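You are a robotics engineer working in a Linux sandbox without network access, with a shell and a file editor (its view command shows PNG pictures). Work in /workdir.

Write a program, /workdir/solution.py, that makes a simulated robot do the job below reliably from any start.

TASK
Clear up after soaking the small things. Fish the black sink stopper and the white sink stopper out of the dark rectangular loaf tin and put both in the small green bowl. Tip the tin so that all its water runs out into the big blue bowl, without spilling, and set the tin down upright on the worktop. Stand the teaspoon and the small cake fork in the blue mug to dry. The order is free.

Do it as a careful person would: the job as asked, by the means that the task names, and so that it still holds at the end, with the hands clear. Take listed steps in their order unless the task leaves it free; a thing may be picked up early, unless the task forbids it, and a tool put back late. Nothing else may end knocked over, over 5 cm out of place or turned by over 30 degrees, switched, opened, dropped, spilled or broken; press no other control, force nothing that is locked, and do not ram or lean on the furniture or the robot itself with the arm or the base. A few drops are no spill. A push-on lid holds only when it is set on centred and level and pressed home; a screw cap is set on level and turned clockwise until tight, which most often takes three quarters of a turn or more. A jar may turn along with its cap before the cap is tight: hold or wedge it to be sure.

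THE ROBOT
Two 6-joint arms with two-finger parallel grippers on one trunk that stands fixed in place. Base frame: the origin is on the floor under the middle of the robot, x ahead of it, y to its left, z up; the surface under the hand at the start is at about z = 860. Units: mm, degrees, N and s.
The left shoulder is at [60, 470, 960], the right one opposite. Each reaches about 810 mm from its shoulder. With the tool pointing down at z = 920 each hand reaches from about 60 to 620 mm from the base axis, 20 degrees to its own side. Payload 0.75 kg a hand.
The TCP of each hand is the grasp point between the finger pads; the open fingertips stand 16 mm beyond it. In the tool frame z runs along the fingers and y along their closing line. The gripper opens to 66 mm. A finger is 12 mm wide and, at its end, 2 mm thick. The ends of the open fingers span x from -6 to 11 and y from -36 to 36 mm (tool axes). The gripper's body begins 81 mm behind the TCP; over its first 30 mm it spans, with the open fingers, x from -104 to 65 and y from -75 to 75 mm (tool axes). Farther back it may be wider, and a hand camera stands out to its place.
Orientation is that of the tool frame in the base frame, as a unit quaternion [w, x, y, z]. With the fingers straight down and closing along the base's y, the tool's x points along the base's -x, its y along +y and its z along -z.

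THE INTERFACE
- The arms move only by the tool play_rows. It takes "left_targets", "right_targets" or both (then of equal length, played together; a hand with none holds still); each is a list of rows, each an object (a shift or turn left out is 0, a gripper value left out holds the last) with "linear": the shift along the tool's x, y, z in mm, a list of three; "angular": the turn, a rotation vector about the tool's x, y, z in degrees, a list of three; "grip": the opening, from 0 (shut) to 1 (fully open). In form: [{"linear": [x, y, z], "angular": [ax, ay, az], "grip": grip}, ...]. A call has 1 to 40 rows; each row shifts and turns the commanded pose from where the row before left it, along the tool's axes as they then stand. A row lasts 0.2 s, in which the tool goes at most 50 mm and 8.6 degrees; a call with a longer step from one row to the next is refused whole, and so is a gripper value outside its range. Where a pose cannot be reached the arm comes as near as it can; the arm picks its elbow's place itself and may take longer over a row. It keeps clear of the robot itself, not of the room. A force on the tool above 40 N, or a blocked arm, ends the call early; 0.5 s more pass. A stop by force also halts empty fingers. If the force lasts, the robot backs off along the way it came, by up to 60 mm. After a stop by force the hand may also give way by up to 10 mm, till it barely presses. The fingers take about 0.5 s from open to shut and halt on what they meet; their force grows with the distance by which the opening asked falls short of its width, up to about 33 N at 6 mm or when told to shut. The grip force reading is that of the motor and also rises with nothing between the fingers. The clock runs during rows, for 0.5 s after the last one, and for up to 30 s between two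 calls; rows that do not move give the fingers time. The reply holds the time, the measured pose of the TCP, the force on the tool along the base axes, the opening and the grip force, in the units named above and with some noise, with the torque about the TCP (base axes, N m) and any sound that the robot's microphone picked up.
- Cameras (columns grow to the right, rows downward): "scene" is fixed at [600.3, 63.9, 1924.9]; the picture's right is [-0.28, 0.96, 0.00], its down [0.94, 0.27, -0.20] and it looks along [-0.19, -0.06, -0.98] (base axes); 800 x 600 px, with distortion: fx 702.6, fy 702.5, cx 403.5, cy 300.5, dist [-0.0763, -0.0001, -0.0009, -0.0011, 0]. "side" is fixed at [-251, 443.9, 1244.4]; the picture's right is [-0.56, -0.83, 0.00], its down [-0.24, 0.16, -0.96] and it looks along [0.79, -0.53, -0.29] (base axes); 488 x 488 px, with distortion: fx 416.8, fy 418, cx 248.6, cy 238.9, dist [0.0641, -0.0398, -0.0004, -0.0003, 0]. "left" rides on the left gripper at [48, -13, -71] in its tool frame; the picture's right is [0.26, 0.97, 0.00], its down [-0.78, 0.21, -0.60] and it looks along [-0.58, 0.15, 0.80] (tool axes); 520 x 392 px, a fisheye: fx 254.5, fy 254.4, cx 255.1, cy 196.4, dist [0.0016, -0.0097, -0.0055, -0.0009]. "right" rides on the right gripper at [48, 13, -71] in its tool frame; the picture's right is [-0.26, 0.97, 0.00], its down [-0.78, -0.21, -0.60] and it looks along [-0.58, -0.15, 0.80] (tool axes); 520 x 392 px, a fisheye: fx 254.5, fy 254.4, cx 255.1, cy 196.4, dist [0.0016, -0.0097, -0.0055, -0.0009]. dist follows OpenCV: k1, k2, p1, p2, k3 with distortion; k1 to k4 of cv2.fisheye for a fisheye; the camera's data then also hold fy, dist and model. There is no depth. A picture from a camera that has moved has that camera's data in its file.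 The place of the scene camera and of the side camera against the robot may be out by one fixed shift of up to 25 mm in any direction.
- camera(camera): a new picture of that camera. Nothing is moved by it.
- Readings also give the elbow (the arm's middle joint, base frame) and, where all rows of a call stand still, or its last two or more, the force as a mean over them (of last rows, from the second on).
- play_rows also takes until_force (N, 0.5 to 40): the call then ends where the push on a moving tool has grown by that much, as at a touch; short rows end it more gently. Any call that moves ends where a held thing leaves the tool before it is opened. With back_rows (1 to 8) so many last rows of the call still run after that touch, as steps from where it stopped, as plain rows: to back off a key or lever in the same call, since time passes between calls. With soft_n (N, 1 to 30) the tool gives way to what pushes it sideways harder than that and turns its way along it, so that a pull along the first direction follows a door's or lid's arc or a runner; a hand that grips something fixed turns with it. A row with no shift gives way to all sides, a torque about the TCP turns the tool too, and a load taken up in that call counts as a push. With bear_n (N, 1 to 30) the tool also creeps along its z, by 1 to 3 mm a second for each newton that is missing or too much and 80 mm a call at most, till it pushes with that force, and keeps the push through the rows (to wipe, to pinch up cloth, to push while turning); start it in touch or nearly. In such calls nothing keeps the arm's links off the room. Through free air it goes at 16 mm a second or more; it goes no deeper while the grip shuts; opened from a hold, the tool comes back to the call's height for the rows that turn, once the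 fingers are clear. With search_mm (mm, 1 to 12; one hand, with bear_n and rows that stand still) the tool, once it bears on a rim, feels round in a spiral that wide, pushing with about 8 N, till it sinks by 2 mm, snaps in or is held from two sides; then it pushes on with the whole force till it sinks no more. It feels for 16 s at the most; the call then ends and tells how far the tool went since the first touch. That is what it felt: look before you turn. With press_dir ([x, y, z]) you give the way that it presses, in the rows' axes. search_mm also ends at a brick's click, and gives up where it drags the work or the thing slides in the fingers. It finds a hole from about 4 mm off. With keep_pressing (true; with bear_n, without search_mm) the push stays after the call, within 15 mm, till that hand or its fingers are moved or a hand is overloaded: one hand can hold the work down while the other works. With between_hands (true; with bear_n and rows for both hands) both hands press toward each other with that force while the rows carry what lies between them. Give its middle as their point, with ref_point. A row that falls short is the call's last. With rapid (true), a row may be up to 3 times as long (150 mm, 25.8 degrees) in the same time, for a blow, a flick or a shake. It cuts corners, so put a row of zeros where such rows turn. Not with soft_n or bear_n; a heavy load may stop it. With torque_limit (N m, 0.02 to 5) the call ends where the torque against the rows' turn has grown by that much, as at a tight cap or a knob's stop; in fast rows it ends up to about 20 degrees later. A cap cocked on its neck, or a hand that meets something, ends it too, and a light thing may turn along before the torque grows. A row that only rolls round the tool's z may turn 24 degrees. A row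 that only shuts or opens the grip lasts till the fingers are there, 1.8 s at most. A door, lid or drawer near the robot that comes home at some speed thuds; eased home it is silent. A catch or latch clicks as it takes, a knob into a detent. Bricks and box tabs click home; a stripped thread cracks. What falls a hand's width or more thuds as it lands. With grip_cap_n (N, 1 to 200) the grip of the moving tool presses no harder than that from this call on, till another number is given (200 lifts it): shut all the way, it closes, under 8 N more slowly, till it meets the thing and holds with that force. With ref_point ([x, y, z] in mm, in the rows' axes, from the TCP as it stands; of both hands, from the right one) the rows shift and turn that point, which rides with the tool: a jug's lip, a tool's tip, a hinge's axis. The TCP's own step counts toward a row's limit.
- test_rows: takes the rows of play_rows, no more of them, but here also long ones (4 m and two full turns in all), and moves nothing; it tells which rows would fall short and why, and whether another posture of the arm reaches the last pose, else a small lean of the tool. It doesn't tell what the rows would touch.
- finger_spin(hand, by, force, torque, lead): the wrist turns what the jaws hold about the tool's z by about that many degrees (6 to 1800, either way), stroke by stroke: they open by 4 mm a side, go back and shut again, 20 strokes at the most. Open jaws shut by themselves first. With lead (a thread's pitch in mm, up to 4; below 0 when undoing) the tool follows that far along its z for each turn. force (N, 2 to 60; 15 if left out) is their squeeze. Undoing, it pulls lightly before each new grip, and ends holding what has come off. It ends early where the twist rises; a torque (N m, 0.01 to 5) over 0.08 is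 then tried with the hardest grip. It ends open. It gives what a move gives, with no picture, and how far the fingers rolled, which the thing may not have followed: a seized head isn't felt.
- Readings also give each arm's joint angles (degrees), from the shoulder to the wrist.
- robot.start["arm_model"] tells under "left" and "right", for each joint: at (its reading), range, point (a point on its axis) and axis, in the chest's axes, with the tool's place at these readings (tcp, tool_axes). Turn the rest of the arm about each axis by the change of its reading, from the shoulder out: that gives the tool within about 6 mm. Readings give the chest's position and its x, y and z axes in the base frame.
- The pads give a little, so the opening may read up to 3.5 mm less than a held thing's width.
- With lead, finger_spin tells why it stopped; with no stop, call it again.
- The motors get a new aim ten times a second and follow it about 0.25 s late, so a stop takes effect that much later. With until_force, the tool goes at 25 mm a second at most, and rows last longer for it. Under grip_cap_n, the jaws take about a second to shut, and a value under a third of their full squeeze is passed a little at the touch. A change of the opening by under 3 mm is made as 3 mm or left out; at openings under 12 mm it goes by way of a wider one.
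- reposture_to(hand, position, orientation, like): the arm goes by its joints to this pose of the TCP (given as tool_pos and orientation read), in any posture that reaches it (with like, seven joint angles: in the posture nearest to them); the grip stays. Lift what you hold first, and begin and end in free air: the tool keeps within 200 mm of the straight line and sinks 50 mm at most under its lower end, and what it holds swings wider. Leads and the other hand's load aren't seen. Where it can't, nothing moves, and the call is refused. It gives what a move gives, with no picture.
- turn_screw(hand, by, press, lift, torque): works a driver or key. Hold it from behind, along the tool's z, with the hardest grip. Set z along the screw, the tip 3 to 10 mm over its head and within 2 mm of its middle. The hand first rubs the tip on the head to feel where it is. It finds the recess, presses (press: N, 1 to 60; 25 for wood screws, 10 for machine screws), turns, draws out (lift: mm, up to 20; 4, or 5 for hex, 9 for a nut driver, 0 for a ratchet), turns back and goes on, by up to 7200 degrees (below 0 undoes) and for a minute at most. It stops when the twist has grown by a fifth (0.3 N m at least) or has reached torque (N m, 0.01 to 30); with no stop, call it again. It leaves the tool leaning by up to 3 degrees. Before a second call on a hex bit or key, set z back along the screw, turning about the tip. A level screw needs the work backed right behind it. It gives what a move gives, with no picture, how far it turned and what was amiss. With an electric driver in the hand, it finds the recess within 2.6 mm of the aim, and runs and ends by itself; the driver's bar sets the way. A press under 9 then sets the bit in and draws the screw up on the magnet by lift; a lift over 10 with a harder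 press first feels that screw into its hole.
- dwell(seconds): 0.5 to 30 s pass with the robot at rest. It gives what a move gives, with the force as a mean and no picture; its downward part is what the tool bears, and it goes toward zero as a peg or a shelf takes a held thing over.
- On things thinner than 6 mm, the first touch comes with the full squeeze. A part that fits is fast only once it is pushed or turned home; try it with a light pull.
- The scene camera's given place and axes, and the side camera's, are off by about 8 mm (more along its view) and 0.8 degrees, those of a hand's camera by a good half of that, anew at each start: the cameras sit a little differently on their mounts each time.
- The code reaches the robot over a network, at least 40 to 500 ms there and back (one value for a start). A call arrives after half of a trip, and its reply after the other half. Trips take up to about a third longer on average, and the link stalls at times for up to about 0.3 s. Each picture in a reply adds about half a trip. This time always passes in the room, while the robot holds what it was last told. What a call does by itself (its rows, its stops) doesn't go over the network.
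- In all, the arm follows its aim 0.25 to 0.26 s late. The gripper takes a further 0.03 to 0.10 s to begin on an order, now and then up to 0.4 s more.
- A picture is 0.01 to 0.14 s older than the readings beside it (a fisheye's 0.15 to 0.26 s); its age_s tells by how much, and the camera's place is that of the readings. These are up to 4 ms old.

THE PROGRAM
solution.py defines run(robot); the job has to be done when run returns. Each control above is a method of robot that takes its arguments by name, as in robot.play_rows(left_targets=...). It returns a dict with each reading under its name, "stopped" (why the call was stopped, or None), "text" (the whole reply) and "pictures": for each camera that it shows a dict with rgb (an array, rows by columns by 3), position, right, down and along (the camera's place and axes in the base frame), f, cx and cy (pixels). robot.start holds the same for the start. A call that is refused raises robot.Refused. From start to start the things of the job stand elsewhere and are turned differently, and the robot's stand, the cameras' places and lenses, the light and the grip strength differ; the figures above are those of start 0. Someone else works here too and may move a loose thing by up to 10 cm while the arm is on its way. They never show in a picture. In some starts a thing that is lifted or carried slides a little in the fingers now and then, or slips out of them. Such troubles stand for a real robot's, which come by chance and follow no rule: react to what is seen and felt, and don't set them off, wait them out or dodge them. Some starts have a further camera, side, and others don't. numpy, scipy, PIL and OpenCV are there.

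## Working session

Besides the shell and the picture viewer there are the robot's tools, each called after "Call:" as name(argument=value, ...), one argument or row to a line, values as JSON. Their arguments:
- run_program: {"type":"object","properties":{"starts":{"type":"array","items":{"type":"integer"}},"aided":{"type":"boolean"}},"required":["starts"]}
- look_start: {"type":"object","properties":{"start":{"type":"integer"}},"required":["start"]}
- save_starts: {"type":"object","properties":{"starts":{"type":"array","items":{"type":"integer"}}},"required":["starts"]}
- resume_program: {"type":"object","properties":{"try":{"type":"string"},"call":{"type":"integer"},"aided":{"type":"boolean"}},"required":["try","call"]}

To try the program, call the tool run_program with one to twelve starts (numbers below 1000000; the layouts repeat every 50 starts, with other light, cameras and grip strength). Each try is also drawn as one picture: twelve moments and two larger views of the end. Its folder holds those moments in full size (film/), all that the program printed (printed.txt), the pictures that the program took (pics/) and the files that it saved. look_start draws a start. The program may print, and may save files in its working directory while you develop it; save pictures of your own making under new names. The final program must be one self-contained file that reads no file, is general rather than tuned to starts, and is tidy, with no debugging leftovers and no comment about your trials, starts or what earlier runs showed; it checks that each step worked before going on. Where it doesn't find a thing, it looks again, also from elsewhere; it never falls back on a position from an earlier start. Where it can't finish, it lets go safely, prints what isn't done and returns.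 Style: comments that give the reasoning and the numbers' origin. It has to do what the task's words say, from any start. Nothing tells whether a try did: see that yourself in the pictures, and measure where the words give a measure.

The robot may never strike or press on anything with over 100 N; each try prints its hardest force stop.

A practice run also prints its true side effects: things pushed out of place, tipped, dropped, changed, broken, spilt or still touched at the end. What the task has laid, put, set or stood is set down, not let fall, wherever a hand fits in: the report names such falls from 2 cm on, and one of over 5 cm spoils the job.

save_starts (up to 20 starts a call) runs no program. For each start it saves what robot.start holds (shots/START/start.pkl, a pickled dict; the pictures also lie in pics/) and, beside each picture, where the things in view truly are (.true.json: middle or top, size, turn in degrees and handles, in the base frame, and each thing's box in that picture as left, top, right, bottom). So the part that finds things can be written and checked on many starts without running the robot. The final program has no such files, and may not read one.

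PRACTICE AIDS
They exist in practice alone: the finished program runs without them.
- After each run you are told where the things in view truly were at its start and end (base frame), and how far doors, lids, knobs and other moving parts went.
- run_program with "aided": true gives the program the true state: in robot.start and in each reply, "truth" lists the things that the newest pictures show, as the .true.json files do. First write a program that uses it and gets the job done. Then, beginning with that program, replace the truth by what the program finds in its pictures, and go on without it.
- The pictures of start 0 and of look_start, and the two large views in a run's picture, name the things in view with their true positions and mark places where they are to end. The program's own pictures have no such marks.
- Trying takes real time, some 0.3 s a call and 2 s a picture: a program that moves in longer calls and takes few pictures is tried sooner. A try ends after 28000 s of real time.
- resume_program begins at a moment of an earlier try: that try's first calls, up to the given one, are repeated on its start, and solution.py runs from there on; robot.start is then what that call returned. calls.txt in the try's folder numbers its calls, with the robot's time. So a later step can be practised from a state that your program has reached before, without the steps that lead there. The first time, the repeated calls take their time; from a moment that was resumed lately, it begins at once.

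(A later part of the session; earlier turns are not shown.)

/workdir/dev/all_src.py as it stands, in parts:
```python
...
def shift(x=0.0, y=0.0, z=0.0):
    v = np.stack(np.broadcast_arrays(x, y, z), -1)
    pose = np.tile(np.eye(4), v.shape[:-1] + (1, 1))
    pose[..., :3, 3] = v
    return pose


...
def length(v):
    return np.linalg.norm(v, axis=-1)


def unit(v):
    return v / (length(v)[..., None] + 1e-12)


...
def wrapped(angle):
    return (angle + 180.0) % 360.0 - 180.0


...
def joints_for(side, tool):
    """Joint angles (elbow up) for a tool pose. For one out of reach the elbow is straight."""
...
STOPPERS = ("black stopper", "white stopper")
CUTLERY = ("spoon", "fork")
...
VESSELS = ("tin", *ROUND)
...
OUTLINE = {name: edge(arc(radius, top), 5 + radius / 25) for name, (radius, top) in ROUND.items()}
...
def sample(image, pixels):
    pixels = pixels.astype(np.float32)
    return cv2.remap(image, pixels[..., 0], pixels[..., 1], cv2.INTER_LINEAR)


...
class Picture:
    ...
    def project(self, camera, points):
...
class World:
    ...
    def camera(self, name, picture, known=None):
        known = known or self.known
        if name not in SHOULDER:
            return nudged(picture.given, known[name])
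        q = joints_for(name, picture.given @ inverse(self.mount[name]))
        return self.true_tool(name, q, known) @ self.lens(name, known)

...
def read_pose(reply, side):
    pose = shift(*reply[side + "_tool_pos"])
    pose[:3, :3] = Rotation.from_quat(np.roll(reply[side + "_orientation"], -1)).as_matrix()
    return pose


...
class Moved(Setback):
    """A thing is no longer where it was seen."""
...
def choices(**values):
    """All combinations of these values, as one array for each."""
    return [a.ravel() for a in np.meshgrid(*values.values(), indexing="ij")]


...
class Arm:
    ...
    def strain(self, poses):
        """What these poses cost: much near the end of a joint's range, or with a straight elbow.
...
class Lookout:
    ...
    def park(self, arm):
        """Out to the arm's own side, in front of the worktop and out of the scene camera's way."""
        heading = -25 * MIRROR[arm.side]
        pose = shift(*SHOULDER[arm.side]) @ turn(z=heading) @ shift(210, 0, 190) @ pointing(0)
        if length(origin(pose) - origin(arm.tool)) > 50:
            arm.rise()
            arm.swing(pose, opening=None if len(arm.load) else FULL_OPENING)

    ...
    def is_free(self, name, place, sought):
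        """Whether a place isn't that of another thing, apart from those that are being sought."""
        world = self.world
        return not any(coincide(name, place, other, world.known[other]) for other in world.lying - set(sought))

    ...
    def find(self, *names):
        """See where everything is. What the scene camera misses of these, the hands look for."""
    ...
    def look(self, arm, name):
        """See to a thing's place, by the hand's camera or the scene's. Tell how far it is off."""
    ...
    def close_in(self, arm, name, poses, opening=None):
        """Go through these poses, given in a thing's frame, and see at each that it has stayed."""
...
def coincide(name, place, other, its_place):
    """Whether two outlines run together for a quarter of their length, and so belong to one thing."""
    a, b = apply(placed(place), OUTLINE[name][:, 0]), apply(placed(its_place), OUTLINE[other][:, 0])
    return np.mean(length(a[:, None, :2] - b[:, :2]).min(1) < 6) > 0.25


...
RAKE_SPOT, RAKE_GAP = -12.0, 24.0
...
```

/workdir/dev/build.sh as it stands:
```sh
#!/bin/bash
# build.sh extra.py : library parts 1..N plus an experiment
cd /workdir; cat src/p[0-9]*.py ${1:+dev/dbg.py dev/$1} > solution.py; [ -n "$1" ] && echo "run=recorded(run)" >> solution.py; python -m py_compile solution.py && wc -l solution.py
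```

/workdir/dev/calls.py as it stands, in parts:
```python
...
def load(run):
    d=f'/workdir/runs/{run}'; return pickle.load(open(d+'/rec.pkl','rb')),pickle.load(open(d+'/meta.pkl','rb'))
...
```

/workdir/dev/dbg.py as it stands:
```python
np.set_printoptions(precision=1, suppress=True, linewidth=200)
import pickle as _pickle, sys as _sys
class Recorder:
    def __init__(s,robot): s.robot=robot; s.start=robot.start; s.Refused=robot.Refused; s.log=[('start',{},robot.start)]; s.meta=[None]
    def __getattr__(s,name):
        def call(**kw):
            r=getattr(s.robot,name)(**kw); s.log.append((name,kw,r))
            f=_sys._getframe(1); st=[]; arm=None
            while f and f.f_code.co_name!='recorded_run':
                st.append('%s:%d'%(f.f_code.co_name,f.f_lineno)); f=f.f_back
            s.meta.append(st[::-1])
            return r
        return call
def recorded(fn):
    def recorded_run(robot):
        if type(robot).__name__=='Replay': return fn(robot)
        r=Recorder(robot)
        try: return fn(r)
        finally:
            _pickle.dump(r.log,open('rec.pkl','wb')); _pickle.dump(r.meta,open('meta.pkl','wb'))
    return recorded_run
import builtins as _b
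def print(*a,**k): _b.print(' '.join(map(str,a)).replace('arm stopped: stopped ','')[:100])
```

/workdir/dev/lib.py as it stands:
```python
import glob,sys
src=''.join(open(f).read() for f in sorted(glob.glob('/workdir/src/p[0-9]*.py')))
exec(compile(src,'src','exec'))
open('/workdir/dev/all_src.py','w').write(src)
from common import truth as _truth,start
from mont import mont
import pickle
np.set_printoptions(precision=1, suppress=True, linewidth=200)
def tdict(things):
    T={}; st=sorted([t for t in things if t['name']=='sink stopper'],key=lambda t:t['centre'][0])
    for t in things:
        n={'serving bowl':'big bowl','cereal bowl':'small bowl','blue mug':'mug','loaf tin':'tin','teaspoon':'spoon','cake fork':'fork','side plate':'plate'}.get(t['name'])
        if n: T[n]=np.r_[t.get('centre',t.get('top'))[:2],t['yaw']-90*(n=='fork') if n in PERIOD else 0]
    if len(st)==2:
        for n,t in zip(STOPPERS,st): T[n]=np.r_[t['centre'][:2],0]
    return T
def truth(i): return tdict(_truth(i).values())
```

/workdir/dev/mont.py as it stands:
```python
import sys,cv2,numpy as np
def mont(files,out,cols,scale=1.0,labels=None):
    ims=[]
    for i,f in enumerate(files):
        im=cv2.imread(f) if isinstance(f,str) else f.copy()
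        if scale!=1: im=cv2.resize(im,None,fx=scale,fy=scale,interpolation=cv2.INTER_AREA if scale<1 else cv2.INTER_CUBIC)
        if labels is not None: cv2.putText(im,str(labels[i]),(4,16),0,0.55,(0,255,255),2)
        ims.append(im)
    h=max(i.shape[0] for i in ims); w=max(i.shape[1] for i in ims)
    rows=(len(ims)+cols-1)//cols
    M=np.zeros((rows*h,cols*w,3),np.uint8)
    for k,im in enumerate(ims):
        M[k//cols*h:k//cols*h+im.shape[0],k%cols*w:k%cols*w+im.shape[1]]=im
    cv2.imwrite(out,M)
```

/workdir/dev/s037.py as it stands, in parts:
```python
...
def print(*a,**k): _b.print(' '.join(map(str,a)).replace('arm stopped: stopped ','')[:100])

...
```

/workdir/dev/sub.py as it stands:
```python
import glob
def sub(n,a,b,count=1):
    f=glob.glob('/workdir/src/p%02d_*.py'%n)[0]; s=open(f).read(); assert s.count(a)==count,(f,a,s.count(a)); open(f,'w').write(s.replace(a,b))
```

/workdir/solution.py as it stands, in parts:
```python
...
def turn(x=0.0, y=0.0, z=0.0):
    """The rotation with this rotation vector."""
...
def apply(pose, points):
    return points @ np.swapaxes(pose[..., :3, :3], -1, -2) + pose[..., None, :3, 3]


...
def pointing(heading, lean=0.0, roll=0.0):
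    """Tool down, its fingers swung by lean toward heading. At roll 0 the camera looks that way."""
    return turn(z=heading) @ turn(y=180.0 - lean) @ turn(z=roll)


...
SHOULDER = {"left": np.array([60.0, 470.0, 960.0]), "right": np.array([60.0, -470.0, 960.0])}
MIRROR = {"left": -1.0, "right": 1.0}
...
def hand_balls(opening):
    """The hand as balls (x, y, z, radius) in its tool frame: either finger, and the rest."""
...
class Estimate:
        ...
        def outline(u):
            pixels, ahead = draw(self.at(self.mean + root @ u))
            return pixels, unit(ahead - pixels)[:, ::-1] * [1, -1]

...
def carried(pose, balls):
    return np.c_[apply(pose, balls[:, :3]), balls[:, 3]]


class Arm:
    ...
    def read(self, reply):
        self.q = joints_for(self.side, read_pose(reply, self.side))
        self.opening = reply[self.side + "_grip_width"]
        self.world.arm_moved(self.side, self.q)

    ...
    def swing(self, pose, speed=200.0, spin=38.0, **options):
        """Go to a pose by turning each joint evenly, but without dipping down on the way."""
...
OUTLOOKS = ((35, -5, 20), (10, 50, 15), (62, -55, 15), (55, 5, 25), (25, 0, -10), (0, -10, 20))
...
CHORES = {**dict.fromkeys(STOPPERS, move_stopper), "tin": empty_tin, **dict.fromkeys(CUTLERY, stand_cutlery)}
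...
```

```bash
cd /workdir/dev; cat rel.py; cat replay.py; python why.py 037_start77,152,4,mug 037_start77,186,2,mug
```

```text
from calls import *
for run in sorted(sum([glob.glob('/workdir/runs/'+a+'*') for a in sys.argv[1:]],[])):
    run=run.split('/')[-1]; L,M=load(run); mug=None; out=[]
    for i,(n,k,r) in enumerate(L):
        for t in r.get('truth') or []:
            if t['name']=='blue mug': mug=np.array(t['top'])
        if n=='play_rows' and any('stand_cut' in x for x in M[i]) and any('let_go' in x for x in M[i]):
            js=[j for j in range(i-14,i) if L[j][0]=='camera' and any('close_in' in x for x in M[j]) and any('bring' in x for x in M[j])]
            txt=[]
            for j in (js[0],js[-1]):
                C=[t for t in L[j][2]['truth'] if t['name'] in('teaspoon','cake fork') and t['centre'][2]>900]
                if not C: txt.append('?'); continue
                t=max(C,key=lambda t:t['centre'][2]); txt.append('%s %s z%d t%d'%(t['name'][:3],(np.array(t['centre'])-mug)[:2].astype(int),t['foot_top_z'][0],t['tilt']))
            out.append(' '.join(txt)+' sc%d'%sum(L[j][1]['camera']=='scene' for j in js))
    print(run,*out,sep=' | ')
import sys,glob,pickle
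class End(Exception): pass
class Replay:
    replay=True
    class Refused(Exception): pass
    def __init__(s,run,stop=10**9):
        s.log=pickle.load(open(f'/workdir/runs/{run}/rec.pkl','rb')); s.start=s.log[0][2]; s.i=0; s.stop=stop
    def __getattr__(s,name):
        def call(**kw):
            s.i+=1
            if s.i>=len(s.log) or s.i>s.stop: raise End('end')
            while name!='camera' and s.log[s.i][0]=='camera': print('skip',s.i); s.i+=1
            n,k,r=s.log[s.i]
            if name=='camera' and k.get('camera')!=kw['camera']:
                print('reuse at',s.i); j=s.i
                while s.log[j][0]=='camera' and s.log[j][1]['camera']!=kw['camera']: j+=1
                if s.log[j][0]=='camera': s.i=j; return s.log[j][2]
                s.i-=1; return [x[2] for x in s.log[:s.i+1] if x[0]=='camera' and x[1]['camera']==kw['camera']][-1]
            if n!=name or k.get('camera')!=kw.get('camera'): raise End(f'diverged at {s.i}: {n} vs {name}')
            return r
        return call
def load():
    g={}; exec(compile(open('/workdir/solution.py').read(),'/workdir/solution.py','exec'),g); return g
def replay(run,stop=10**9,g=None):
    g=g or load()
    try: g['run'](Replay(run,stop))
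    except Exception as e:
        print('ended:',type(e).__name__,e); tb=e.__traceback__; fr={}
        while tb: fr[tb.tb_frame.f_code.co_name]=tb.tb_frame.f_locals; tb=tb.tb_next
        return g,fr
    return g,None
ended: End end
ended: End end
```

View /workdir/dev/z.png

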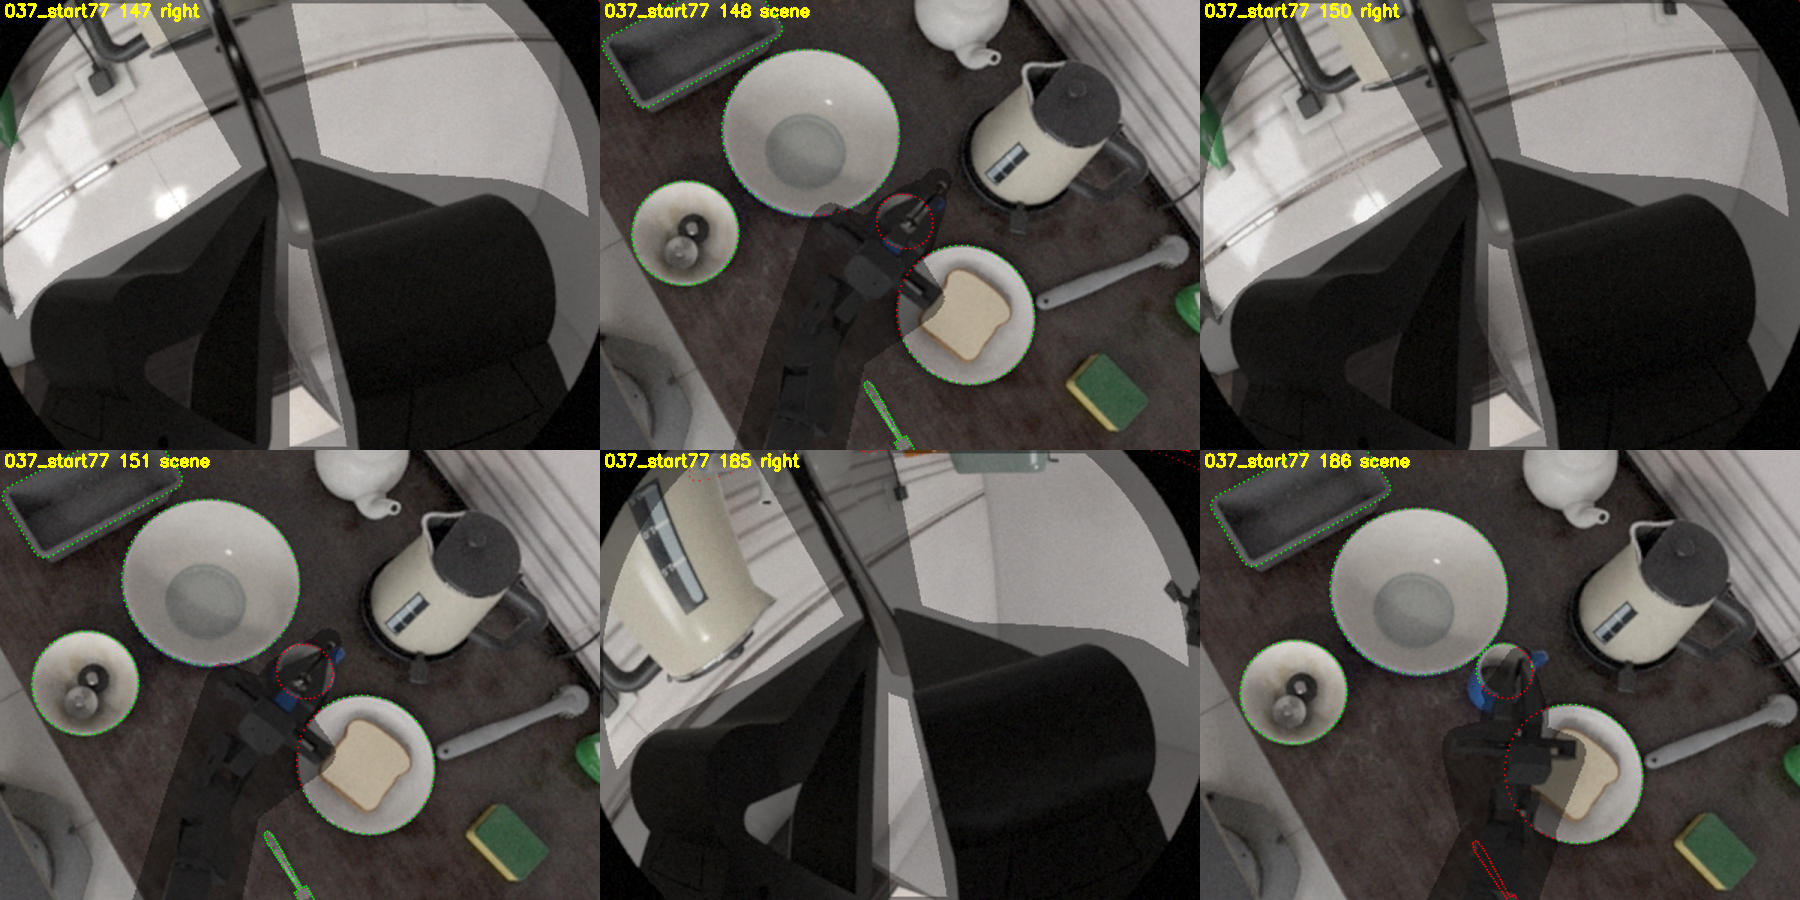

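```bash
cd /workdir/dev; python rel.py 035 037
```

```text
035_start62 | tea [-11  -6] z976 t85 tea [-1 -6] z868 t84 sc3 | cak [-3 -4] z981 t167 cak [ 6 -1] z872 t167 sc3
035_start63 | tea [ -6 -10] z974 t76 tea [ 2 -3] z866 t75 sc3 | cak [-3 -6] z981 t164 cak [3 2] z879 t163 sc3
035_start64 | tea [-3 -8] z973 t76 tea [-1  2] z864 t75 sc3 | cak [-1 -5] z982 t165 cak [1 4] z877 t162 sc3
035_start65 | tea [-11  -5] z974 t86 tea [ 3 -5] z866 t84 sc3 | cak [ 5 -1] z983 t161 cak [12  1] z873 t159 sc3
035_start66 | tea [ -3 -13] z978 t76 tea [-2  4] z868 t75 sc3 | cak [-1 -4] z991 t159 cak [8 2] z874 t158 sc3
035_start67 | tea [-4 -4] z978 t79 tea [4 2] z872 t79 sc3 | cak [-3 -2] z983 t167 cak [7 2] z875 t167 sc2
035_start68 | tea [-13  -2] z965 t80 tea [-2 -1] z869 t81 sc3 | cak [-3 -2] z982 t165 cak [6 1] z874 t164 sc3
035_start69 | tea [-8 -1] z978 t100 tea [0 5] z863 t98 sc3 | cak [-6 -1] z984 t168 cak [4 1] z876 t164 sc2
035_start70 | tea [ -5 -12] z979 t80 tea [-1 -5] z870 t80 sc3 | cak [0 2] z985 t159 cak [ 6 10] z883 t159 sc3
035_start71 | tea [-3 -4] z982 t79 tea [7 0] z873 t79 sc3 | cak [-5 -3] z982 t163 cak [ 4 -2] z877 t163 sc3
035_start72 | tea [-14  -8] z969 t79 tea [-5 -6] z865 t79 sc3 | cak [-15  -7] z982 t174 cak [-8 -1] z875 t174 sc3
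035_start73 | tea [-4 -6] z987 t77 tea [2 8] z883 t76 sc3 | cak [-1 -8] z986 t164 cak [2 7] z879 t163 sc3
037_start74 | tea [ -8 -17] z977 t79 tea [-4 -8] z876 t79 sc3 | cak [-6 -4] z981 t164 cak [ 2 -2] z878 t163 sc3
037_start75 | tea [-6 -7] z977 t77 tea [2 0] z870 t76 sc3 | cak [-2 -5] z984 t164 cak [3 4] z878 t164 sc3
037_start76 | tea [-6 -2] z985 t78 tea [5 1] z874 t77 sc3 | cak [-5 -3] z989 t165 cak [7 1] z877 t164 sc3
037_start77 | tea [-21 -34] z980 t74 tea [-19 -34] z887 t62 sc3 | cak [-10 -16] z986 t175 cak [-5 -7] z878 t175 sc3 | tea [-13 -16] z993 t85 tea [ -9 -12] z873 t82 sc3
037_start78 | tea [-8 -3] z976 t76 tea [ 4 -3] z871 t75 sc3 | cak [-4 -2] z975 t164 cak [ 6 -2] z876 t163 sc3
037_start79 | tea [-4 -8] z973 t74 tea [11 18] z872 t97 sc1 | cak [-2 -1] z975 t167 cak [10 -1] z877 t167 sc3
037_start80 | tea [-22  -8] z974 t86 tea [-9 -4] z866 t85 sc3 | cak [-10 -15] z981 t174 cak [-7 -3] z875 t175 sc3
037_start81 | tea [-16  -9] z975 t89 tea [-6 -4] z870 t89 sc3 | cak [-5 -3] z980 t164 cak [6 1] z875 t163 sc3
037_start82 | tea [-5 -3] z983 t76 tea [3 0] z873 t75 sc3 | cak [-5 -2] z981 t164 cak [5 1] z876 t162 sc3
037_start83 | tea [  0 -15] z980 t79 tea [-2 -3] z879 t80 sc3 | cak [ 1 -1] z986 t159 cak [ 6 10] z882 t160 sc3
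037_start84 | tea [ -2 -16] z968 t80 tea [ 0 -7] z865 t80 sc3 | cak [-5 -2] z976 t164 cak [3 1] z877 t164 sc3
037_start85 | tea [-6 -5] z981 t76 tea [ 2 -1] z872 t75 sc3 | cak [-6 -4] z984 t164 cak [ 5 -3] z876 t163 sc3
```

```bash
cd /workdir/dev; python - <<'EOF'
from calls import *
L,M=load('037_start77')
for i in (144,147,153,163):
    for t in L[i][2]['truth']:
        if 'spoon' in t['name'] or 'mug' in t['name']: print(i,t)
EOF
cat slide.py; cat holds.py
```

```text
144 {'name': 'teaspoon', 'centre': [419.0, -156.0, 867.0], 'size': [140.0, 29.0, 14.0], 'yaw': -177.0, 'tilt': 5, 'foot_top_z': [859.0, 876.0], 'handles': [[439.0, -155.0, 867.0]]}
144 {'name': 'blue mug', 'top': [638.0, -58.0, 867.0], 'size': [51.0, 51.0], 'yaw': 1.0}
144 {'name': 'mug', 'centre': [656.0, -58.0, 907.0], 'size': [116.0, 78.0, 95.0], 'yaw': 1.0, 'tilt': 0, 'foot_top_z': [860.0, 955.0], 'handles': [[709.0, -57.0, 915.0]]}
147 {'name': 'teaspoon', 'centre': [618.0, -71.0, 1086.0], 'size': [140.0, 29.0, 14.0], 'yaw': -157.0, 'tilt': 85, 'foot_top_z': [1016.0, 1156.0], 'handles': [[620.0, -70.0, 1105.0]]}
147 {'name': 'blue mug', 'top': [638.0, -58.0, 867.0], 'size': [51.0, 51.0], 'yaw': 1.0}
147 {'name': 'mug', 'centre': [656.0, -58.0, 907.0], 'size': [116.0, 78.0, 95.0], 'yaw': 1.0, 'tilt': 0, 'foot_top_z': [860.0, 955.0], 'handles': [[709.0, -57.0, 915.0]]}
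153 {'name': 'teaspoon', 'centre': [614.0, -73.0, 982.0], 'size': [140.0, 29.0, 14.0], 'yaw': -159.0, 'tilt': 79, 'foot_top_z': [912.0, 1052.0], 'handles': [[618.0, -72.0, 1001.0]]}
153 {'name': 'mug', 'centre': [645.0, -63.0, 907.0], 'size': [116.0, 78.0, 95.0], 'yaw': 7.0, 'tilt': 0, 'foot_top_z': [860.0, 955.0], 'handles': [[698.0, -56.0, 915.0]]}
163 {'name': 'teaspoon', 'centre': [612.0, -91.0, 1082.0], 'size': [140.0, 29.0, 14.0], 'yaw': -117.0, 'tilt': 78, 'foot_top_z': [1011.0, 1152.0], 'handles': [[614.0, -87.0, 1101.0]]}
163 {'name': 'blue mug', 'top': [627.0, -65.0, 867.0], 'size': [51.0, 51.0], 'yaw': 7.0}
163 {'name': 'mug', 'centre': [645.0, -63.0, 907.0], 'size': [116.0, 78.0, 95.0], 'yaw': 7.0, 'tilt': 0, 'foot_top_z': [860.0, 955.0], 'handles': [[698.0, -56.0, 915.0]]}
"""true rotation of a held piece against the tool's reading, during the first lift and at the end"""
from calls import *
for run in sorted(sum([glob.glob('/workdir/runs/'+a+'*') for a in sys.argv[1:]],[])):
    run=run.split('/')[-1]
    try: L,M=load(run)
    except: continue
    out=[]
    for i,(n,k,r) in enumerate(L[:-2]):
        if n=='play_rows' and any('take_hold' in x for x in M[i]) and L[i+1][0]=='play_rows' and not any('take_hold' in x for x in M[i+1]):
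            s='left' if 'left_targets' in k else 'right'
            if not 1<r[s+'_grip_width']<19 or any('empty_tin' in x for x in M[i]): continue
            R0=read_pose(r,s); r1=L[i+1][2]; R1=read_pose(r1,s)
            C=lambda r,R:min([t for t in r['truth'] if t['name'] in('sink stopper','teaspoon','cake fork')],key=lambda t:length(np.array(t['centre'])-origin(R)),default=None)
            a,b=C(r,R0),C(r1,R1)
            if not a or not b: continue
            d=apply(inverse(R1),np.array([b['centre']]))[0]-apply(inverse(R0),np.array([a['centre']]))[0]
            if length(d)>3.5 or abs(a['tilt']-b['tilt'])>5: out.append('%d %s t%d>%d %s w%.1f'%(i,a['name'][-5:],a['tilt'],b['tilt'],d.round(),r1[s+'_grip_width']))
    if out: print(run,*out,sep=' | ')
"""for each hold: how far the thing moved in the hand"""
from calls import *
import glob,os,collections
N=collections.Counter()
for pat in sys.argv[1:]:
  for d in sorted(glob.glob(f'/workdir/runs/{pat}*')):
    if not os.path.exists(d+'/meta.pkl'): continue
    L,M=load(os.path.basename(d))
    if not L[0][2].get('truth'): continue
    for i,(n,k,r) in enumerate(L):
        if n=='play_rows' and any(x.startswith('take_hold') for x in M[i]):
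            s='left' if 'left_targets' in k else 'right'
            if k[s+'_targets'][0].get('grip')!=0 or r[s+'_grip_width']<1: continue
            R=read_pose(r,s); c=[t for t in r['truth'] if t['name'] in('sink stopper','teaspoon','cake fork','loaf tin')]
            want='loaf tin' if any(x.startswith('empty_tin') for x in M[i]) else None
            t0=min([t for t in c if (t['name']==want if want else t['name']!='loaf tin')],key=lambda t:length(np.array(t['centre'])-origin(R)))
            rel0=apply(inverse(R),np.array([t0['centre']],float))[0]; out=[]; N[t0['name']]+=1
            for j in range(i+1,len(L)):
                if L[j][0]!='play_rows': continue
                if s+'_targets' not in L[j][1] or L[j][1][s+'_targets'][0].get('grip'): break
                rr=L[j][2]; Rj=read_pose(rr,s); cs=[apply(inverse(Rj),np.array([t['centre']],float))[0] for t in rr['truth'] if t['name']==t0['name']]
                if cs: out.append((j,int(min(length(x-rel0) for x in cs)),rr[s+'_grip_width']))
                if rr[s+'_grip_width']<1: break
            if out and max(o[1] for o in out[:3])>(12 if want else 7): print(os.path.basename(d),i,t0['name'],r[s+'_grip_width'],out[:4])
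print(N)
```

```bash
cd /workdir/dev; cat > tips.py <<'EOF'
"""true place of a held piece's tip against the mug, just above the rim: toward the hand, sideways"""
from calls import *
A=[]
for run in sorted(sum([glob.glob('/workdir/runs/'+a+'*') for a in sys.argv[1:]],[])):
    run=run.split('/')[-1]
    try: L,M=load(run)
    except: continue
    mug=None; out=[]; prev=None
    for i,(n,k,r) in enumerate(L):
        for t in r.get('truth') or []:
            if t['name']=='blue mug': mug=np.array(t['top'])
        if n!='play_rows': continue
        fn=[x.split(':')[0] for x in M[i]]
        first=prev is not None and 'swing' in prev and 'bring' in prev; prev=fn
        if not('stand_cutlery' in fn and 'bring' in fn and 'close_in' in fn and first): continue
        s='left' if 'left_targets' in k else 'right'; R=read_pose(r,s)
        C=[t for t in r['truth'] if t['name'] in('teaspoon','cake fork') and t['centre'][2]>980]
        if not C: continue
        t=C[0]; c=np.array(t['centre']); h=np.array(t['handles'][0]) if t.get('handles') else None
        back=-unit(R[:2,2]); side=np.array([-back[1],back[0]])
        if t['name']=='teaspoon' and r[s+'_grip_width']>4:
            d=abs(np.cos(np.radians(t['tilt'])))*np.array([np.cos(np.radians(t['yaw'])),np.sin(np.radians(t['yaw']))])
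        elif t['name']=='teaspoon': d=unit(c-h)[:2]
        else: d=np.sin(np.radians(t['tilt']))*unit((c-h)[:2]) if h is not None and length((c-h)[:2])>0 else 0*back
        tip=c[:2]+70*d-mug[:2]
        q=joints_for(s,R)
        out.append('%s%s r%3d s%3d t%3d w%.0f q4 %4d'%(t['name'][:1],s[0],tip@back,tip@side,t['tilt'],r[s+'_grip_width'],q[3])); A.append((t['name'][0]=='t',tip@back,tip@side))
    print(run,*out,sep=' | ')
A=np.array(A)
for k in (1,0): a=A[A[:,0]==k,1:]; print('spoon' if k else 'fork',len(a),np.median(a,0),a.std(0))
EOF
python tips.py 028 029 030 031 032 035 036 037
```

```text
028_start51 | cr r-12 s  5 t164 w9 q4  -83
028_start52 | cr r-11 s  2 t165 w9 q4  -75
028_start54 | cr r-14 s  3 t167 w9 q4  -77
029_start51 | tr r 10 s  0 t 76 w8 q4   63 | cr r -5 s  4 t164 w9 q4  -84
029_start52 | tr r  6 s  3 t 75 w7 q4  -76 | cr r-13 s  2 t160 w9 q4  -90
029_start54 | tr r  4 s  1 t 78 w8 q4  -77 | cr r -4 s -1 t168 w9 q4   83
029_start56 | cr r-13 s  0 t164 w9 q4  -75 | tr r 16 s  2 t 75 w7 q4  -74
030_start51
030_start52
030_start56
031_start51
031_start52
031_start56
031_start57
032_start50 | tr r  9 s  3 t 76 w8 q4  -72 | cr r -5 s  2 t164 w9 q4  -83
032_start51 | tr r  8 s  0 t 75 w8 q4   62 | cr r -4 s  3 t164 w9 q4  -83
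032_start52 | tr r  8 s  2 t 76 w8 q4  -74 | cr r -6 s  0 t164 w9 q4  -87
032_start53 | tr r 12 s  0 t 80 w7 q4   55 | cr r -1 s  1 t164 w9 q4   79
032_start54 | tr r  4 s  1 t 78 w8 q4  -77 | cr r -2 s -1 t166 w9 q4   83
032_start55 | tr r  8 s -2 t 76 w7 q4  -68 | cr r-11 s -1 t159 w9 q4  -77
032_start56 | tr r  9 s  1 t 75 w8 q4  -65 | cr r-11 s -1 t159 w9 q4   86
032_start57 | tr r  8 s  1 t 76 w7 q4   70 | cr r -7 s  0 t159 w9 q4   80
032_start58 | tr r 11 s  3 t 84 w7 q4 -106 | cr r -4 s  1 t164 w9 q4  -77
032_start59 | cr r-11 s  1 t166 w9 q4  -63
032_start60 | tr r-48 s  2 t103 w8 q4  -53 | cr r-11 s  0 t164 w9 q4   71
032_start61 | tr r  8 s  1 t 76 w7 q4  -74 | cr r -4 s  0 t165 w9 q4  -87
035_start62 | tr r 17 s  5 t 85 w7 q4 -115 | cr r  3 s  3 t167 w9 q4  -76
035_start63 | tr r 28 s  0 t 76 w8 q4   81 | cr r  6 s  0 t164 w9 q4   79
035_start64 | tr r 25 s  1 t 76 w8 q4   67 | cr r  4 s  1 t165 w9 q4   80
035_start65 | tr r 16 s  1 t 86 w8 q4  -64 | cr r -4 s  2 t161 w9 q4  -76
035_start66 | tr r 30 s  0 t 76 w8 q4   66 | cr r  1 s  3 t159 w9 q4  -83
035_start67 | tr r 18 s  2 t 79 w7 q4  -73 | cr r  3 s  1 t167 w9 q4  -83
035_start68 | tr r 25 s  1 t 80 w8 q4  -88 | cr r  3 s  1 t165 w9 q4  -85
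035_start69 | tr r 28 s-11 t100 w1 q4  -86 | cr r  6 s  0 t168 w9 q4  -85
035_start70 | tr r 24 s  1 t 80 w7 q4  117 | cr r -1 s  0 t159 w9 q4   94
035_start71 | tr r 17 s  3 t 79 w7 q4  -74 | cr r  5 s  2 t163 w9 q4  -86
035_start72 | tr r 29 s  2 t 79 w7 q4 -141 | cr r 16 s  1 t174 w9 q4 -134
035_start73 | tr r 22 s -1 t 77 w7 q4   76 | cr r  7 s  1 t164 w9 q4   83
036_start12 | tr r 24 s  1 t 77 w7 q4  -66 | cr r  5 s -1 t165 w9 q4   88
036_start22 | tr r 24 s  2 t 85 w7 q4 -134 | cr r  9 s  3 t170 w9 q4 -101
036_start59 | tl r 21 s  0 t 87 w7 q4 -110 | cr r  3 s  0 t168 w9 q4  -72
036_start62 | tr r 27 s  3 t 80 w8 q4  -90 | cr r -2 s  0 t163 w9 q4  -76
036_start72 | tr r 31 s-11 t 99 w1 q4 -134 | cr r  9 s  1 t173 w9 q4  100
036_start89 | cr r  6 s  1 t164 w9 q4  -71
037_start74 | tr r 32 s -4 t 79 w8 q4   84 | cr r  6 s  3 t164 w9 q4  -83
037_start75 | tr r 24 s -4 t 77 w7 q4   79 | cr r  5 s  0 t164 w9 q4   90
037_start76 | tr r 20 s  0 t 78 w7 q4  -75 | cr r  5 s  2 t165 w9 q4  -85
037_start77 | tr r 30 s  5 t 84 w8 q4 -135 | tr r 42 s  4 t 79 w8 q4  125 | tr r 53 s  5 t 74 w8 q4  133 | cr r 18 s  1 t175 w9 q4  131 | tr r 32 s  0 t 85 w7 q4  140
037_start78 | tr r 25 s  1 t 76 w8 q4  -67 | cr r  4 s  1 t164 w9 q4  -77
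037_start79 | tr r 28 s  1 t 74 w7 q4   16 | cr r  2 s  0 t167 w9 q4  -81
037_start80 | tr r 28 s  1 t 86 w7 q4  -59 | cr r 18 s  0 t174 w9 q4  137
037_start81 | tr r 18 s  5 t 89 w7 q4 -133 | cr r  5 s  2 t164 w9 q4  -81
037_start82 | tr r 22 s  2 t 76 w7 q4  -69 | cr r  5 s  1 t164 w9 q4  -81
037_start83 | tr r 28 s -2 t 79 w7 q4   95 | cr r  0 s  1 t159 w9 q4   85
037_start84 | tr r 28 s  0 t 80 w8 q4   94 | cr r  5 s  1 t164 w9 q4  -78
037_start85 | tr r 23 s  3 t 76 w7 q4  -71 | cr r  6 s  2 t164 w9 q4  -81
spoon 47 [22.7  1.6] [14.2  3.5]
fork 49 [2.1 1.4] [8.3 1.7]
```

```bash
cd /workdir/dev; python calls.py 037_start77 224 312 teaspoon | grep -v "find>\|withdraw.*park>swing" | cut -c1-200 | sed 's/do_chore:1[0-9]*>//; s/stand_cut>//; s/stopped in row.*/STOP/'
```

```text
226 drag>size_up>swing t504 n22 [560,-198,1057] lag [-1,0,-6,-1,1,0] q [20,31,51,26,80,-91] w 66.0 F [-25,-10,-9] [ 642 -101  867] y-164 t0 
228 drag>close_in>glide t509 n17 [574,-126,891] lag [-3,-1,-26,-2,2,0] q [32,63,19,6,91,-73] w 25.8 F [22,14,-1] [ 642 -101  867] y-164 t0 
230 drag>close_in>glide t512 n8 [589,-117,922] lag [-6,-2,-32,-3,4,0] q [32,54,30,6,78,-74] w 25.8 F [-24,-14,-5] [ 642 -101  867] y-164 t0 STOP
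231 withdraw:1140>park>rise>glide t516 n16 [522,-160,1046] lag [1,0,-16,-1,1,0] q [32,31,48,6,85,-74] w 25.8 F [29,17,11] [ 642 -101  867] y-164 t0 
234 drag>size_up>swing t540 n22 [554,-202,1065] lag [-5,-5,2,0,0,0] q [20,29,54,26,79,-91] w 66.0 F [-20,-8,-7] [ 642 -101  867] y-164 t0 
236 drag>close_in>glide t545 n17 [577,-126,921] lag [0,-1,2,0,0,0] q [32,58,22,6,89,-74] w 25.8 F [-26,-17,-4] [ 642 -101  867] y-164 t0 
238 drag>close_in>glide t548 n6 [587,-118,900] lag [-8,-5,-26,-3,4,0] q [32,57,29,7,80,-74] w 25.8 F [-25,-16,-4] [ 642 -101  867] y-164 t0 STOP
239 withdraw:1140>park>rise>glide t552 n17 [521,-160,1048] lag [3,1,-14,-1,1,0] q [32,35,42,7,90,-73] w 25.8 F [32,18,13] [ 642 -101  867] y-164 t0 
242 drag>size_up>swing t575 n19 [532,-162,1063] lag [-5,-3,6,0,0,-1] q [38,17,75,-16,52,-32] w 66.0 F [-15,-12,-6] [ 642 -101  867] y-164 t0 
244 drag>close_in>glide t580 n13 [591,-120,974] lag [-1,-2,4,0,0,0] q [37,35,63,-18,46,-30] w 25.8 F [-17,-14,-2] [ 642 -101  867] y-164 t0 
246 drag>close_in>glide t583 n8 [594,-117,932] lag [0,-1,12,0,-1,0] q [38,37,68,-21,39,-26] w 25.8 F [4,4,8] [ 642 -101  867] y-164 t0 
248 drag>glide t586 n8 [595,-117,891] lag [2,-1,12,0,-1,0] q [38,40,70,-24,35,-22] w 0.0 F [4,3,7] [ 642 -101  867] y-164 t0 
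249 drag>touch_dow>glide t588 n6 [595,-118,878] lag [3,0,15,1,-1,0] q [38,41,71,-25,33,-20] w 0.0 F [0,-2,7] [ 642 -101  867] y-164 t2 
250 drag>touch_dow>glide t589 n4 [595,-118,878] lag [3,0,18,1,-1,0] q [38,41,71,-26,33,-19] w 0.0 F [2,1,9] [ 642 -101  867] y-164 t2 
251 drag>touch_dow t590 n1 [595,-118,877] lag [0,-1,0,0,0,0] q [38,41,71,-26,33,-19] w 0.0 F [6,4,2] [ 642 -101  867] y-164 t4 
252 drag>glide t598 n33 [437,-182,876] lag [3,0,4,0,-1,0] q [46,16,117,-61,23,24] w 0.0 F [13,12,0] [ 499 -177  881] y176 t22 
253 drag>park>rise>glide t601 n12 [430,-178,1036] lag [-1,0,-13,-1,1,0] q [46,2,100,-26,47,-16] w 0.0 F [0,0,-10] [ 497 -177  867] y178 t13 
254 drag>park>swing t605 n17 [249,-562,1143] lag [-1,-3,-6,2,1,0] q [-29,-25,98,4,108,-6] w 66.0 F [1,0,-10] [ 497 -177  867] y178 t13 
256 size_up>swing t617 n18 [446,-144,1048] lag [-4,-3,7,0,0,0] q [43,22,62,-8,85,43] w 66.0 F [-16,-16,-8] [ 497 -177  867] y178 t13 
258 close_in>glide t621 n13 [533,-183,971] lag [-5,-1,5,0,0,0] q [33,32,61,-6,75,33] w 26.0 F [-21,-12,-6] [ 497 -177  867] y178 t13 
260 close_in>glide t624 n8 [541,-180,926] lag [-1,1,10,1,0,0] q [33,35,65,-6,67,33] w 26.0 F [-1,-2,5] [ 497 -177  867] y178 t13 
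262 close_in>glide t627 n7 [539,-182,888] lag [1,0,11,1,-1,-1] q [33,37,70,-7,61,35] w 26.0 F [5,2,7] [ 497 -177  867] y178 t13 
264 touch_dow>glide t630 n6 [538,-182,877] lag [2,0,16,1,-1,0] q [33,37,71,-7,60,35] w 26.5 F [9,7,15] [ 497 -177  867] y178 t13 
265 touch_dow t631 n1 [538,-183,877] lag [0,0,0,0,0,0] q [33,37,71,-7,60,34] w 26.2 F [10,6,4] [ 497 -177  867] y178 t13 
266 take_hold>grip t633 n2 [539,-184,879] lag [1,-1,2,0,0,0] q [33,37,71,-7,60,35] w 1.4 F [11,6,3] [ 497 -176  870] y170 t87 
267 take_hold>grip t634 n2 [540,-184,879] lag [1,-1,2,0,0,0] q [33,37,71,-7,60,35] w 26.4 F [9,6,2] [ 499 -164  867] y163 t13 
268 withdraw:1140>park>rise>glide t638 n13 [508,-202,1040] lag [1,0,-13,-1,1,0] q [33,26,58,-6,85,31] w 26.4 F [9,6,-4] [ 499 -164  867] y163 t13 
287 size_up>swing t700 n18 [423,-150,1041] lag [-3,-4,9,0,0,0] q [46,20,66,-11,87,63] w 66.0 F [-14,-16,-7] [ 499 -164  867] y163 t13 
289 close_in>glide t704 n14 [534,-180,973] lag [-4,0,7,0,0,0] q [35,36,55,-9,81,50] w 26.0 F [-24,-16,-7] [ 499 -164  867] y163 t13 
291 close_in>glide t708 n8 [541,-178,926] lag [-1,2,12,1,-1,0] q [34,37,61,-9,71,50] w 26.0 F [4,3,7] [ 499 -164  867] y163 t13 
293 close_in>glide t710 n7 [538,-181,886] lag [0,0,11,1,-1,0] q [34,39,66,-10,66,51] w 26.0 F [5,2,7] [ 499 -164  867] y163 t13 
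295 touch_dow>glide t713 n6 [538,-180,877] lag [0,-1,17,1,-1,0] q [34,39,66,-10,65,52] w 27.0 F [6,4,16] [ 499 -164  867] y163 t13 
296 touch_dow t714 n1 [538,-181,877] lag [0,-1,0,0,0,0] q [34,39,67,-10,65,52] w 26.0 F [21,14,5] [ 499 -164  867] y163 t13 
297 take_hold>grip t716 n2 [538,-182,877] lag [-1,-3,0,0,0,0] q [34,39,67,-10,64,52] w 7.3 F [18,10,6] [ 498 -168  867] y165 t1 
298 bring>rise>glide t719 n13 [499,-206,1045] lag [2,1,-11,-1,1,0] q [34,26,58,-9,88,47] w 7.3 F [23,16,7] [ 459 -192 1036] y164 t1 
299 bring>swing t725 n26 [627,-78,1148] lag [-3,0,10,1,-1,0] q [28,34,70,136,37,-137] w 7.3 F [4,1,4] [ 622  -58 1100] y-128 t86 
302 bring>close_in>glide t728 n7 [629,-78,1111] lag [-1,-1,13,0,-1,0] q [28,36,73,140,40,-143] w 7.3 F [4,2,7] [ 623  -58 1063] y-130 t85 
305 bring>close_in>glide t732 n10 [632,-78,1032] lag [-1,-1,12,0,-1,0] q [28,43,77,147,47,-152] w 7.3 F [4,4,6] [623 -59 985] y-127 t83 
308 bring>close_in>glide t735 n7 [637,-73,991] lag [-1,-3,5,0,1,-1] q [28,48,75,149,49,-154] w 7.3 F [-18,-10,6] [627 -54 943] y-130 t82 
311 let_go>grip t737 n2 [636,-72,991] lag [-2,-2,6,0,0,0] q [28,48,74,149,49,-154] w 26.4 F [-17,-9,5] [640 -38 927] y-128 t60 
312 withdraw>park>rise>glide t740 n10 [638,-66,1096] lag [3,2,-28,-1,2,0] q [28,39,69,135,36,-137] w 26.4 F [-2,-1,-10] [640 -38 927] y-128 t60 
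```

```bash
cd /workdir/dev; cat > ed4.py <<'EOF'
from sub import sub
sub(9,'''        return cost[few] + (arm.strain(tools) + crowding).max(0)''','''        return cost[few] + (arm.strain(tools) + arm.strain(shift(z=120) @ tools) + crowding).max(0)''')
sub(9,'''    # The tip enters 11 mm from the mug's near wall. If the head has sagged in the grip by up to
    # 30 degrees, it then still finds the mouth, which is 70 mm wide.''','''    # The tip enters 16 mm from the mug's near wall, three times its scatter. If the head has sagged
    # in the grip by up to 28 degrees, it then still finds the mouth, which is 70 mm wide.''')
sub(9,"short=12","short=7")
sub(6,'''        """Lower what is held into a vessel by these heights. If that is moved, find it anew.

        Till the last step the hand stays `short` of where its fingers point to.
        """''','''        """Lower what is held into a vessel by these heights.

        Till the last step the hand stays `short` of where its fingers point to. A vessel that isn't
        in its place is found anew. But if it moves on the way down, the load may have pushed it and
        turned in the grip, so that is a setback.
        """''')
sub(6,'''                if self.look(arm, vessel) < 15:
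                    self.close_in(arm, vessel, [*shift(z=heights[1:]) @ entry, release])
                    return
            except Moved:
                self.park(arm)
                self.find(vessel)
        raise Moved(f"the {vessel} doesn't stay in place")''','''                if self.look(arm, vessel) < 15:
                    break
            except Moved:
                self.park(arm)
                self.find(vessel)
        else:
            raise Moved(f"the {vessel} doesn't stay in place")
        self.close_in(arm, vessel, [*shift(z=heights[1:]) @ entry, release])''')
EOF
python ed4.py; grep -l "Moved\|isn't where\|has moved" ../runs/03[257]*/printed.txt | wc -l; python - <<'EOF'
from calls import *
# how often was a vessel re-found inside bring?
for run in sorted(glob.glob('/workdir/runs/03[2567]*')):
    run=run.split('/')[-1]; L,M=load(run)
    x=[i for i,m in enumerate(M) if m and any(a.startswith('bring') for a in m) and any(a.startswith('find') for a in m)]
    if x: print(run,x,[a.split(':')[0] for a in M[x[0]]][4:7])
EOF
```

```text
10
037_start77 [161, 177] ['stand_cutlery', 'bring', 'find']
```

```bash
cd /workdir/dev; ./build.sh; cd ..; python - <<'EOF'
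import re,ast,collections
s=open('solution.py').read(); t=ast.parse(s)
names=collections.Counter(re.findall(r'[A-Za-z_]\w*',re.sub(r'#.*','',s)))
defs=set()
for n in ast.walk(t):
    if isinstance(n,(ast.FunctionDef,ast.ClassDef)): defs.add(n.name)
    if isinstance(n,ast.Name) and isinstance(n.ctx,ast.Store): defs.add(n.id)
    if isinstance(n,ast.Attribute) and isinstance(n.ctx,ast.Store): defs.add(n.attr)
print([d for d in defs if names[d]<2])
for f in ast.walk(t):
    if isinstance(f,ast.FunctionDef):
        st={n.id for n in ast.walk(f) if isinstance(n,ast.Name) and isinstance(n.ctx,ast.Store)}|{a.arg for a in f.args.args}
        ld={n.id for n in ast.walk(f) if isinstance(n,ast.Name) and isinstance(n.ctx,ast.Load)}
        if st-ld-{'_','self'}: print(f.name,st-ld)
print(collections.Counter(len(l)//5*5 for l in s.splitlines() if len(l)>100))
for i,l in enumerate(s.splitlines(),1):
    if len(l)>108: print(i,len(l),l[:60])
EOF
python -m pyflakes solution.py; python -m pycodestyle --version; which black ruff flake8
```

```text
1548 solution.py
['wrapped', '__contains__']
Counter({100: 32, 105: 9, 115: 2, 110: 1})
860 109 GOOD_MATCH = {**dict.fromkeys(OUTLINE, 0.68), "mug": 0.74, "
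977 111         return not any(coincide(name, place, other, world.kn
1020 115         return sample(self.scene.tone, self.scene.project(se
1026 117         places = [place for score, *place in matches if scor
1406 109     spot, heading, lean, roll = choices(spot=[-58, -44, -30,
1491 109 CHORES = {**dict.fromkeys(STOPPERS, move_stopper), "tin": em
python3.13: No module named pyflakes
python3.13: No module named pycodestyle
which: no black in (/usr/local/sbin:/usr/local/bin:/usr/sbin:/usr/bin:/sbin:/bin)
which: no ruff in (/usr/local/sbin:/usr/local/bin:/usr/sbin:/usr/bin:/sbin:/bin)
which: no flake8 in (/usr/local/sbin:/usr/local/bin:/usr/sbin:/usr/bin:/sbin:/bin)
```

```bash
cd /workdir/dev; cat > ed5.py <<'EOF'
from sub import sub
sub(1,'''def wrapped(angle):
    return (angle + 180.0) % 360.0 - 180.0


''','')
sub(6,'''GOOD_MATCH = {**dict.fromkeys(OUTLINE, 0.68), "mug": 0.74, "small bowl": 0.62, "big bowl": 0.6, "plate": 0.6}''',
'''GOOD_MATCH = {**dict.fromkeys(OUTLINE, 0.68),
              "mug": 0.74, "small bowl": 0.62, "big bowl": 0.6, "plate": 0.6}''')
sub(6,'''        world = self.world
        return not any(coincide(name, place, other, world.known[other]) for other in world.lying - set(sought))''',
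'''        others = self.world.lying - set(sought)
        return not any(coincide(name, place, other, self.world.known[other]) for other in others)''')
sub(6,'''        return sample(self.scene.tone, self.scene.project(self.world.camera("scene", self.scene), points[None]))[0]''',
'''        eye = self.world.camera("scene", self.scene)
        return sample(self.scene.tone, self.scene.project(eye, points[None]))[0]''')
sub(6,'''        places = [place for score, *place in matches if score > 0.66 and self.is_free(name, place, [name, *VESSELS])]
        return places[0] if places else None''','''        for score, *place in matches:
            # That is the least for a good match, less what the pull takes off at 10 mm.
            if score > 0.66 and self.is_free(name, place, [name, *VESSELS]):
                return place
        return None''')
sub(9,'''    spot, heading, lean, roll = choices(spot=[-58, -44, -30, 46, RAKE_SPOT], heading=np.arange(0, 360, 30.0),
                                        lean=[0, 20, 40], roll=np.arange(0, 360, 30.0))''','''    turns = np.arange(0, 360, 30.0)
    spot, heading, lean, roll = choices(spot=[*PRESS_SPOTS, RAKE_SPOT], heading=turns, lean=[0, 20, 40],
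                                        roll=turns)''')
sub(9,'''# A rake's fingers stand''','''PRESS_SPOTS = (-58.0, -44.0, -30.0, 46.0)  # along the handle, and in the middle of the head
# A rake's fingers stand''')
sub(10,'''CHORES = {**dict.fromkeys(STOPPERS, move_stopper), "tin": empty_tin, **dict.fromkeys(CUTLERY, stand_cutlery)}''',
'''CHORES = {**dict.fromkeys(STOPPERS, move_stopper), "tin": empty_tin,
          **dict.fromkeys(CUTLERY, stand_cutlery)}''')
EOF
python ed5.py; ./build.sh; awk 'length>104{print FILENAME":"FNR": "$0}' ../src/p*.py
```

```text
1552 solution.py
../src/p03_vision.py:67:         around = np.r_[np.eye(3), -np.eye(3), unit(np.array(list(itertools.product([-1, 1], repeat=3))))]
../src/p05_arm.py:143:         poses = [self.world.true_tool(self.side, self.command - self.trim), *np.reshape(poses, (-1, 4, 4))]
../src/p05_arm.py:220:         return [joints[:2], joints[1:], *(carried(self.tool, balls) for balls in hand_balls(self.opening))]
../src/p06_looking.py:40:             arm.swing(shift(*SHOULDER[arm.side]) @ turn(z=heading * MIRROR[arm.side]) @ shift(340, 0, 170)
../src/p09_cutlery.py:82:     others = np.concatenate([apply(world[other], OUTLINE[other][:, 0]) for other in world.lying - {name}])
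../src/p10_main.py:61:     faults = lookout.faults + [f"the {name} isn't cleared" for name in CHORES if name not in lookout.done]
```

```bash
cd /workdir/dev; cat > ed6.py <<'EOF'
from sub import sub
sub(3,'''        around = np.r_[np.eye(3), -np.eye(3), unit(np.array(list(itertools.product([-1, 1], repeat=3))))]
''','''        corners = np.array(list(itertools.product([-1, 1], repeat=3)))
        around = np.r_[np.eye(3), -np.eye(3), unit(corners)]
''')
sub(5,'''        poses = [self.world.true_tool(self.side, self.command - self.trim), *np.reshape(poses, (-1, 4, 4))]
''','''        first = self.world.true_tool(self.side, self.command - self.trim)
        poses = [first, *np.reshape(poses, (-1, 4, 4))]
''')
sub(5,'''        return [joints[:2], joints[1:], *(carried(self.tool, balls) for balls in hand_balls(self.opening))]
''','''        hand = [carried(self.tool, balls) for balls in hand_balls(self.opening)]
        return [joints[:2], joints[1:], *hand]
''')
sub(5,'"""The arm\'s links, hand and load as groups of balls in the room."""','"""The arm\'s links and hand as groups of balls in the room."""')
sub(6,'''        for heading, gaze, lean in OUTLOOKS:
            arm.swing(shift(*SHOULDER[arm.side]) @ turn(z=heading * MIRROR[arm.side]) @ shift(340, 0, 170)
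                      @ pointing(gaze * MIRROR[arm.side], lean), rest=1)''','''        inward = MIRROR[arm.side]
        for heading, gaze, lean in OUTLOOKS:
            arm.swing(shift(*SHOULDER[arm.side]) @ turn(z=heading * inward) @ shift(340, 0, 170)
                      @ pointing(gaze * inward, lean), rest=1)''')
sub(9,'''    own = apply(world[name], OUTLINE[name][::3, 0])
    others = np.concatenate([apply(world[other], OUTLINE[other][:, 0]) for other in world.lying - {name}])''',
'''    own = world.outline(name)[::3]
    others = np.concatenate([world.outline(other) for other in world.lying - {name}])''')
sub(4,'''    def true_tool(self, side, q, known=None):''','''    def outline(self, name):
        """The points of a thing's outline in the room."""
        return apply(self[name], OUTLINE[name][:, 0])

    def true_tool(self, side, q, known=None):''')
sub(4,"self.camera(camera, picture), apply(self[name], OUTLINE[name][:, 0])","self.camera(camera, picture), self.outline(name)")
sub(6,"thing = apply(self.world[name], OUTLINE[name][:, 0])","thing = self.world.outline(name)")
sub(10,'''    faults = lookout.faults + [f"the {name} isn't cleared" for name in CHORES if name not in lookout.done]
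''','''    faults = [f"the {name} isn't cleared" for name in CHORES if name not in lookout.done]
    faults += lookout.faults
''')
sub(10,'''        except (Setback, lookout.robot.Refused) as setback:
            print(f"{name}: {setback}")''','''        except Exception as setback:  # whatever it was, the hands mustn't be left holding something
            print(f"{name}: {setback}")''')
EOF
python ed6.py; ./build.sh none.py; cp ../solution.py s038.py; rm -rf ../old/src_g; cp -r ../src ../old/src_g
```

```text
1586 solution.py
```

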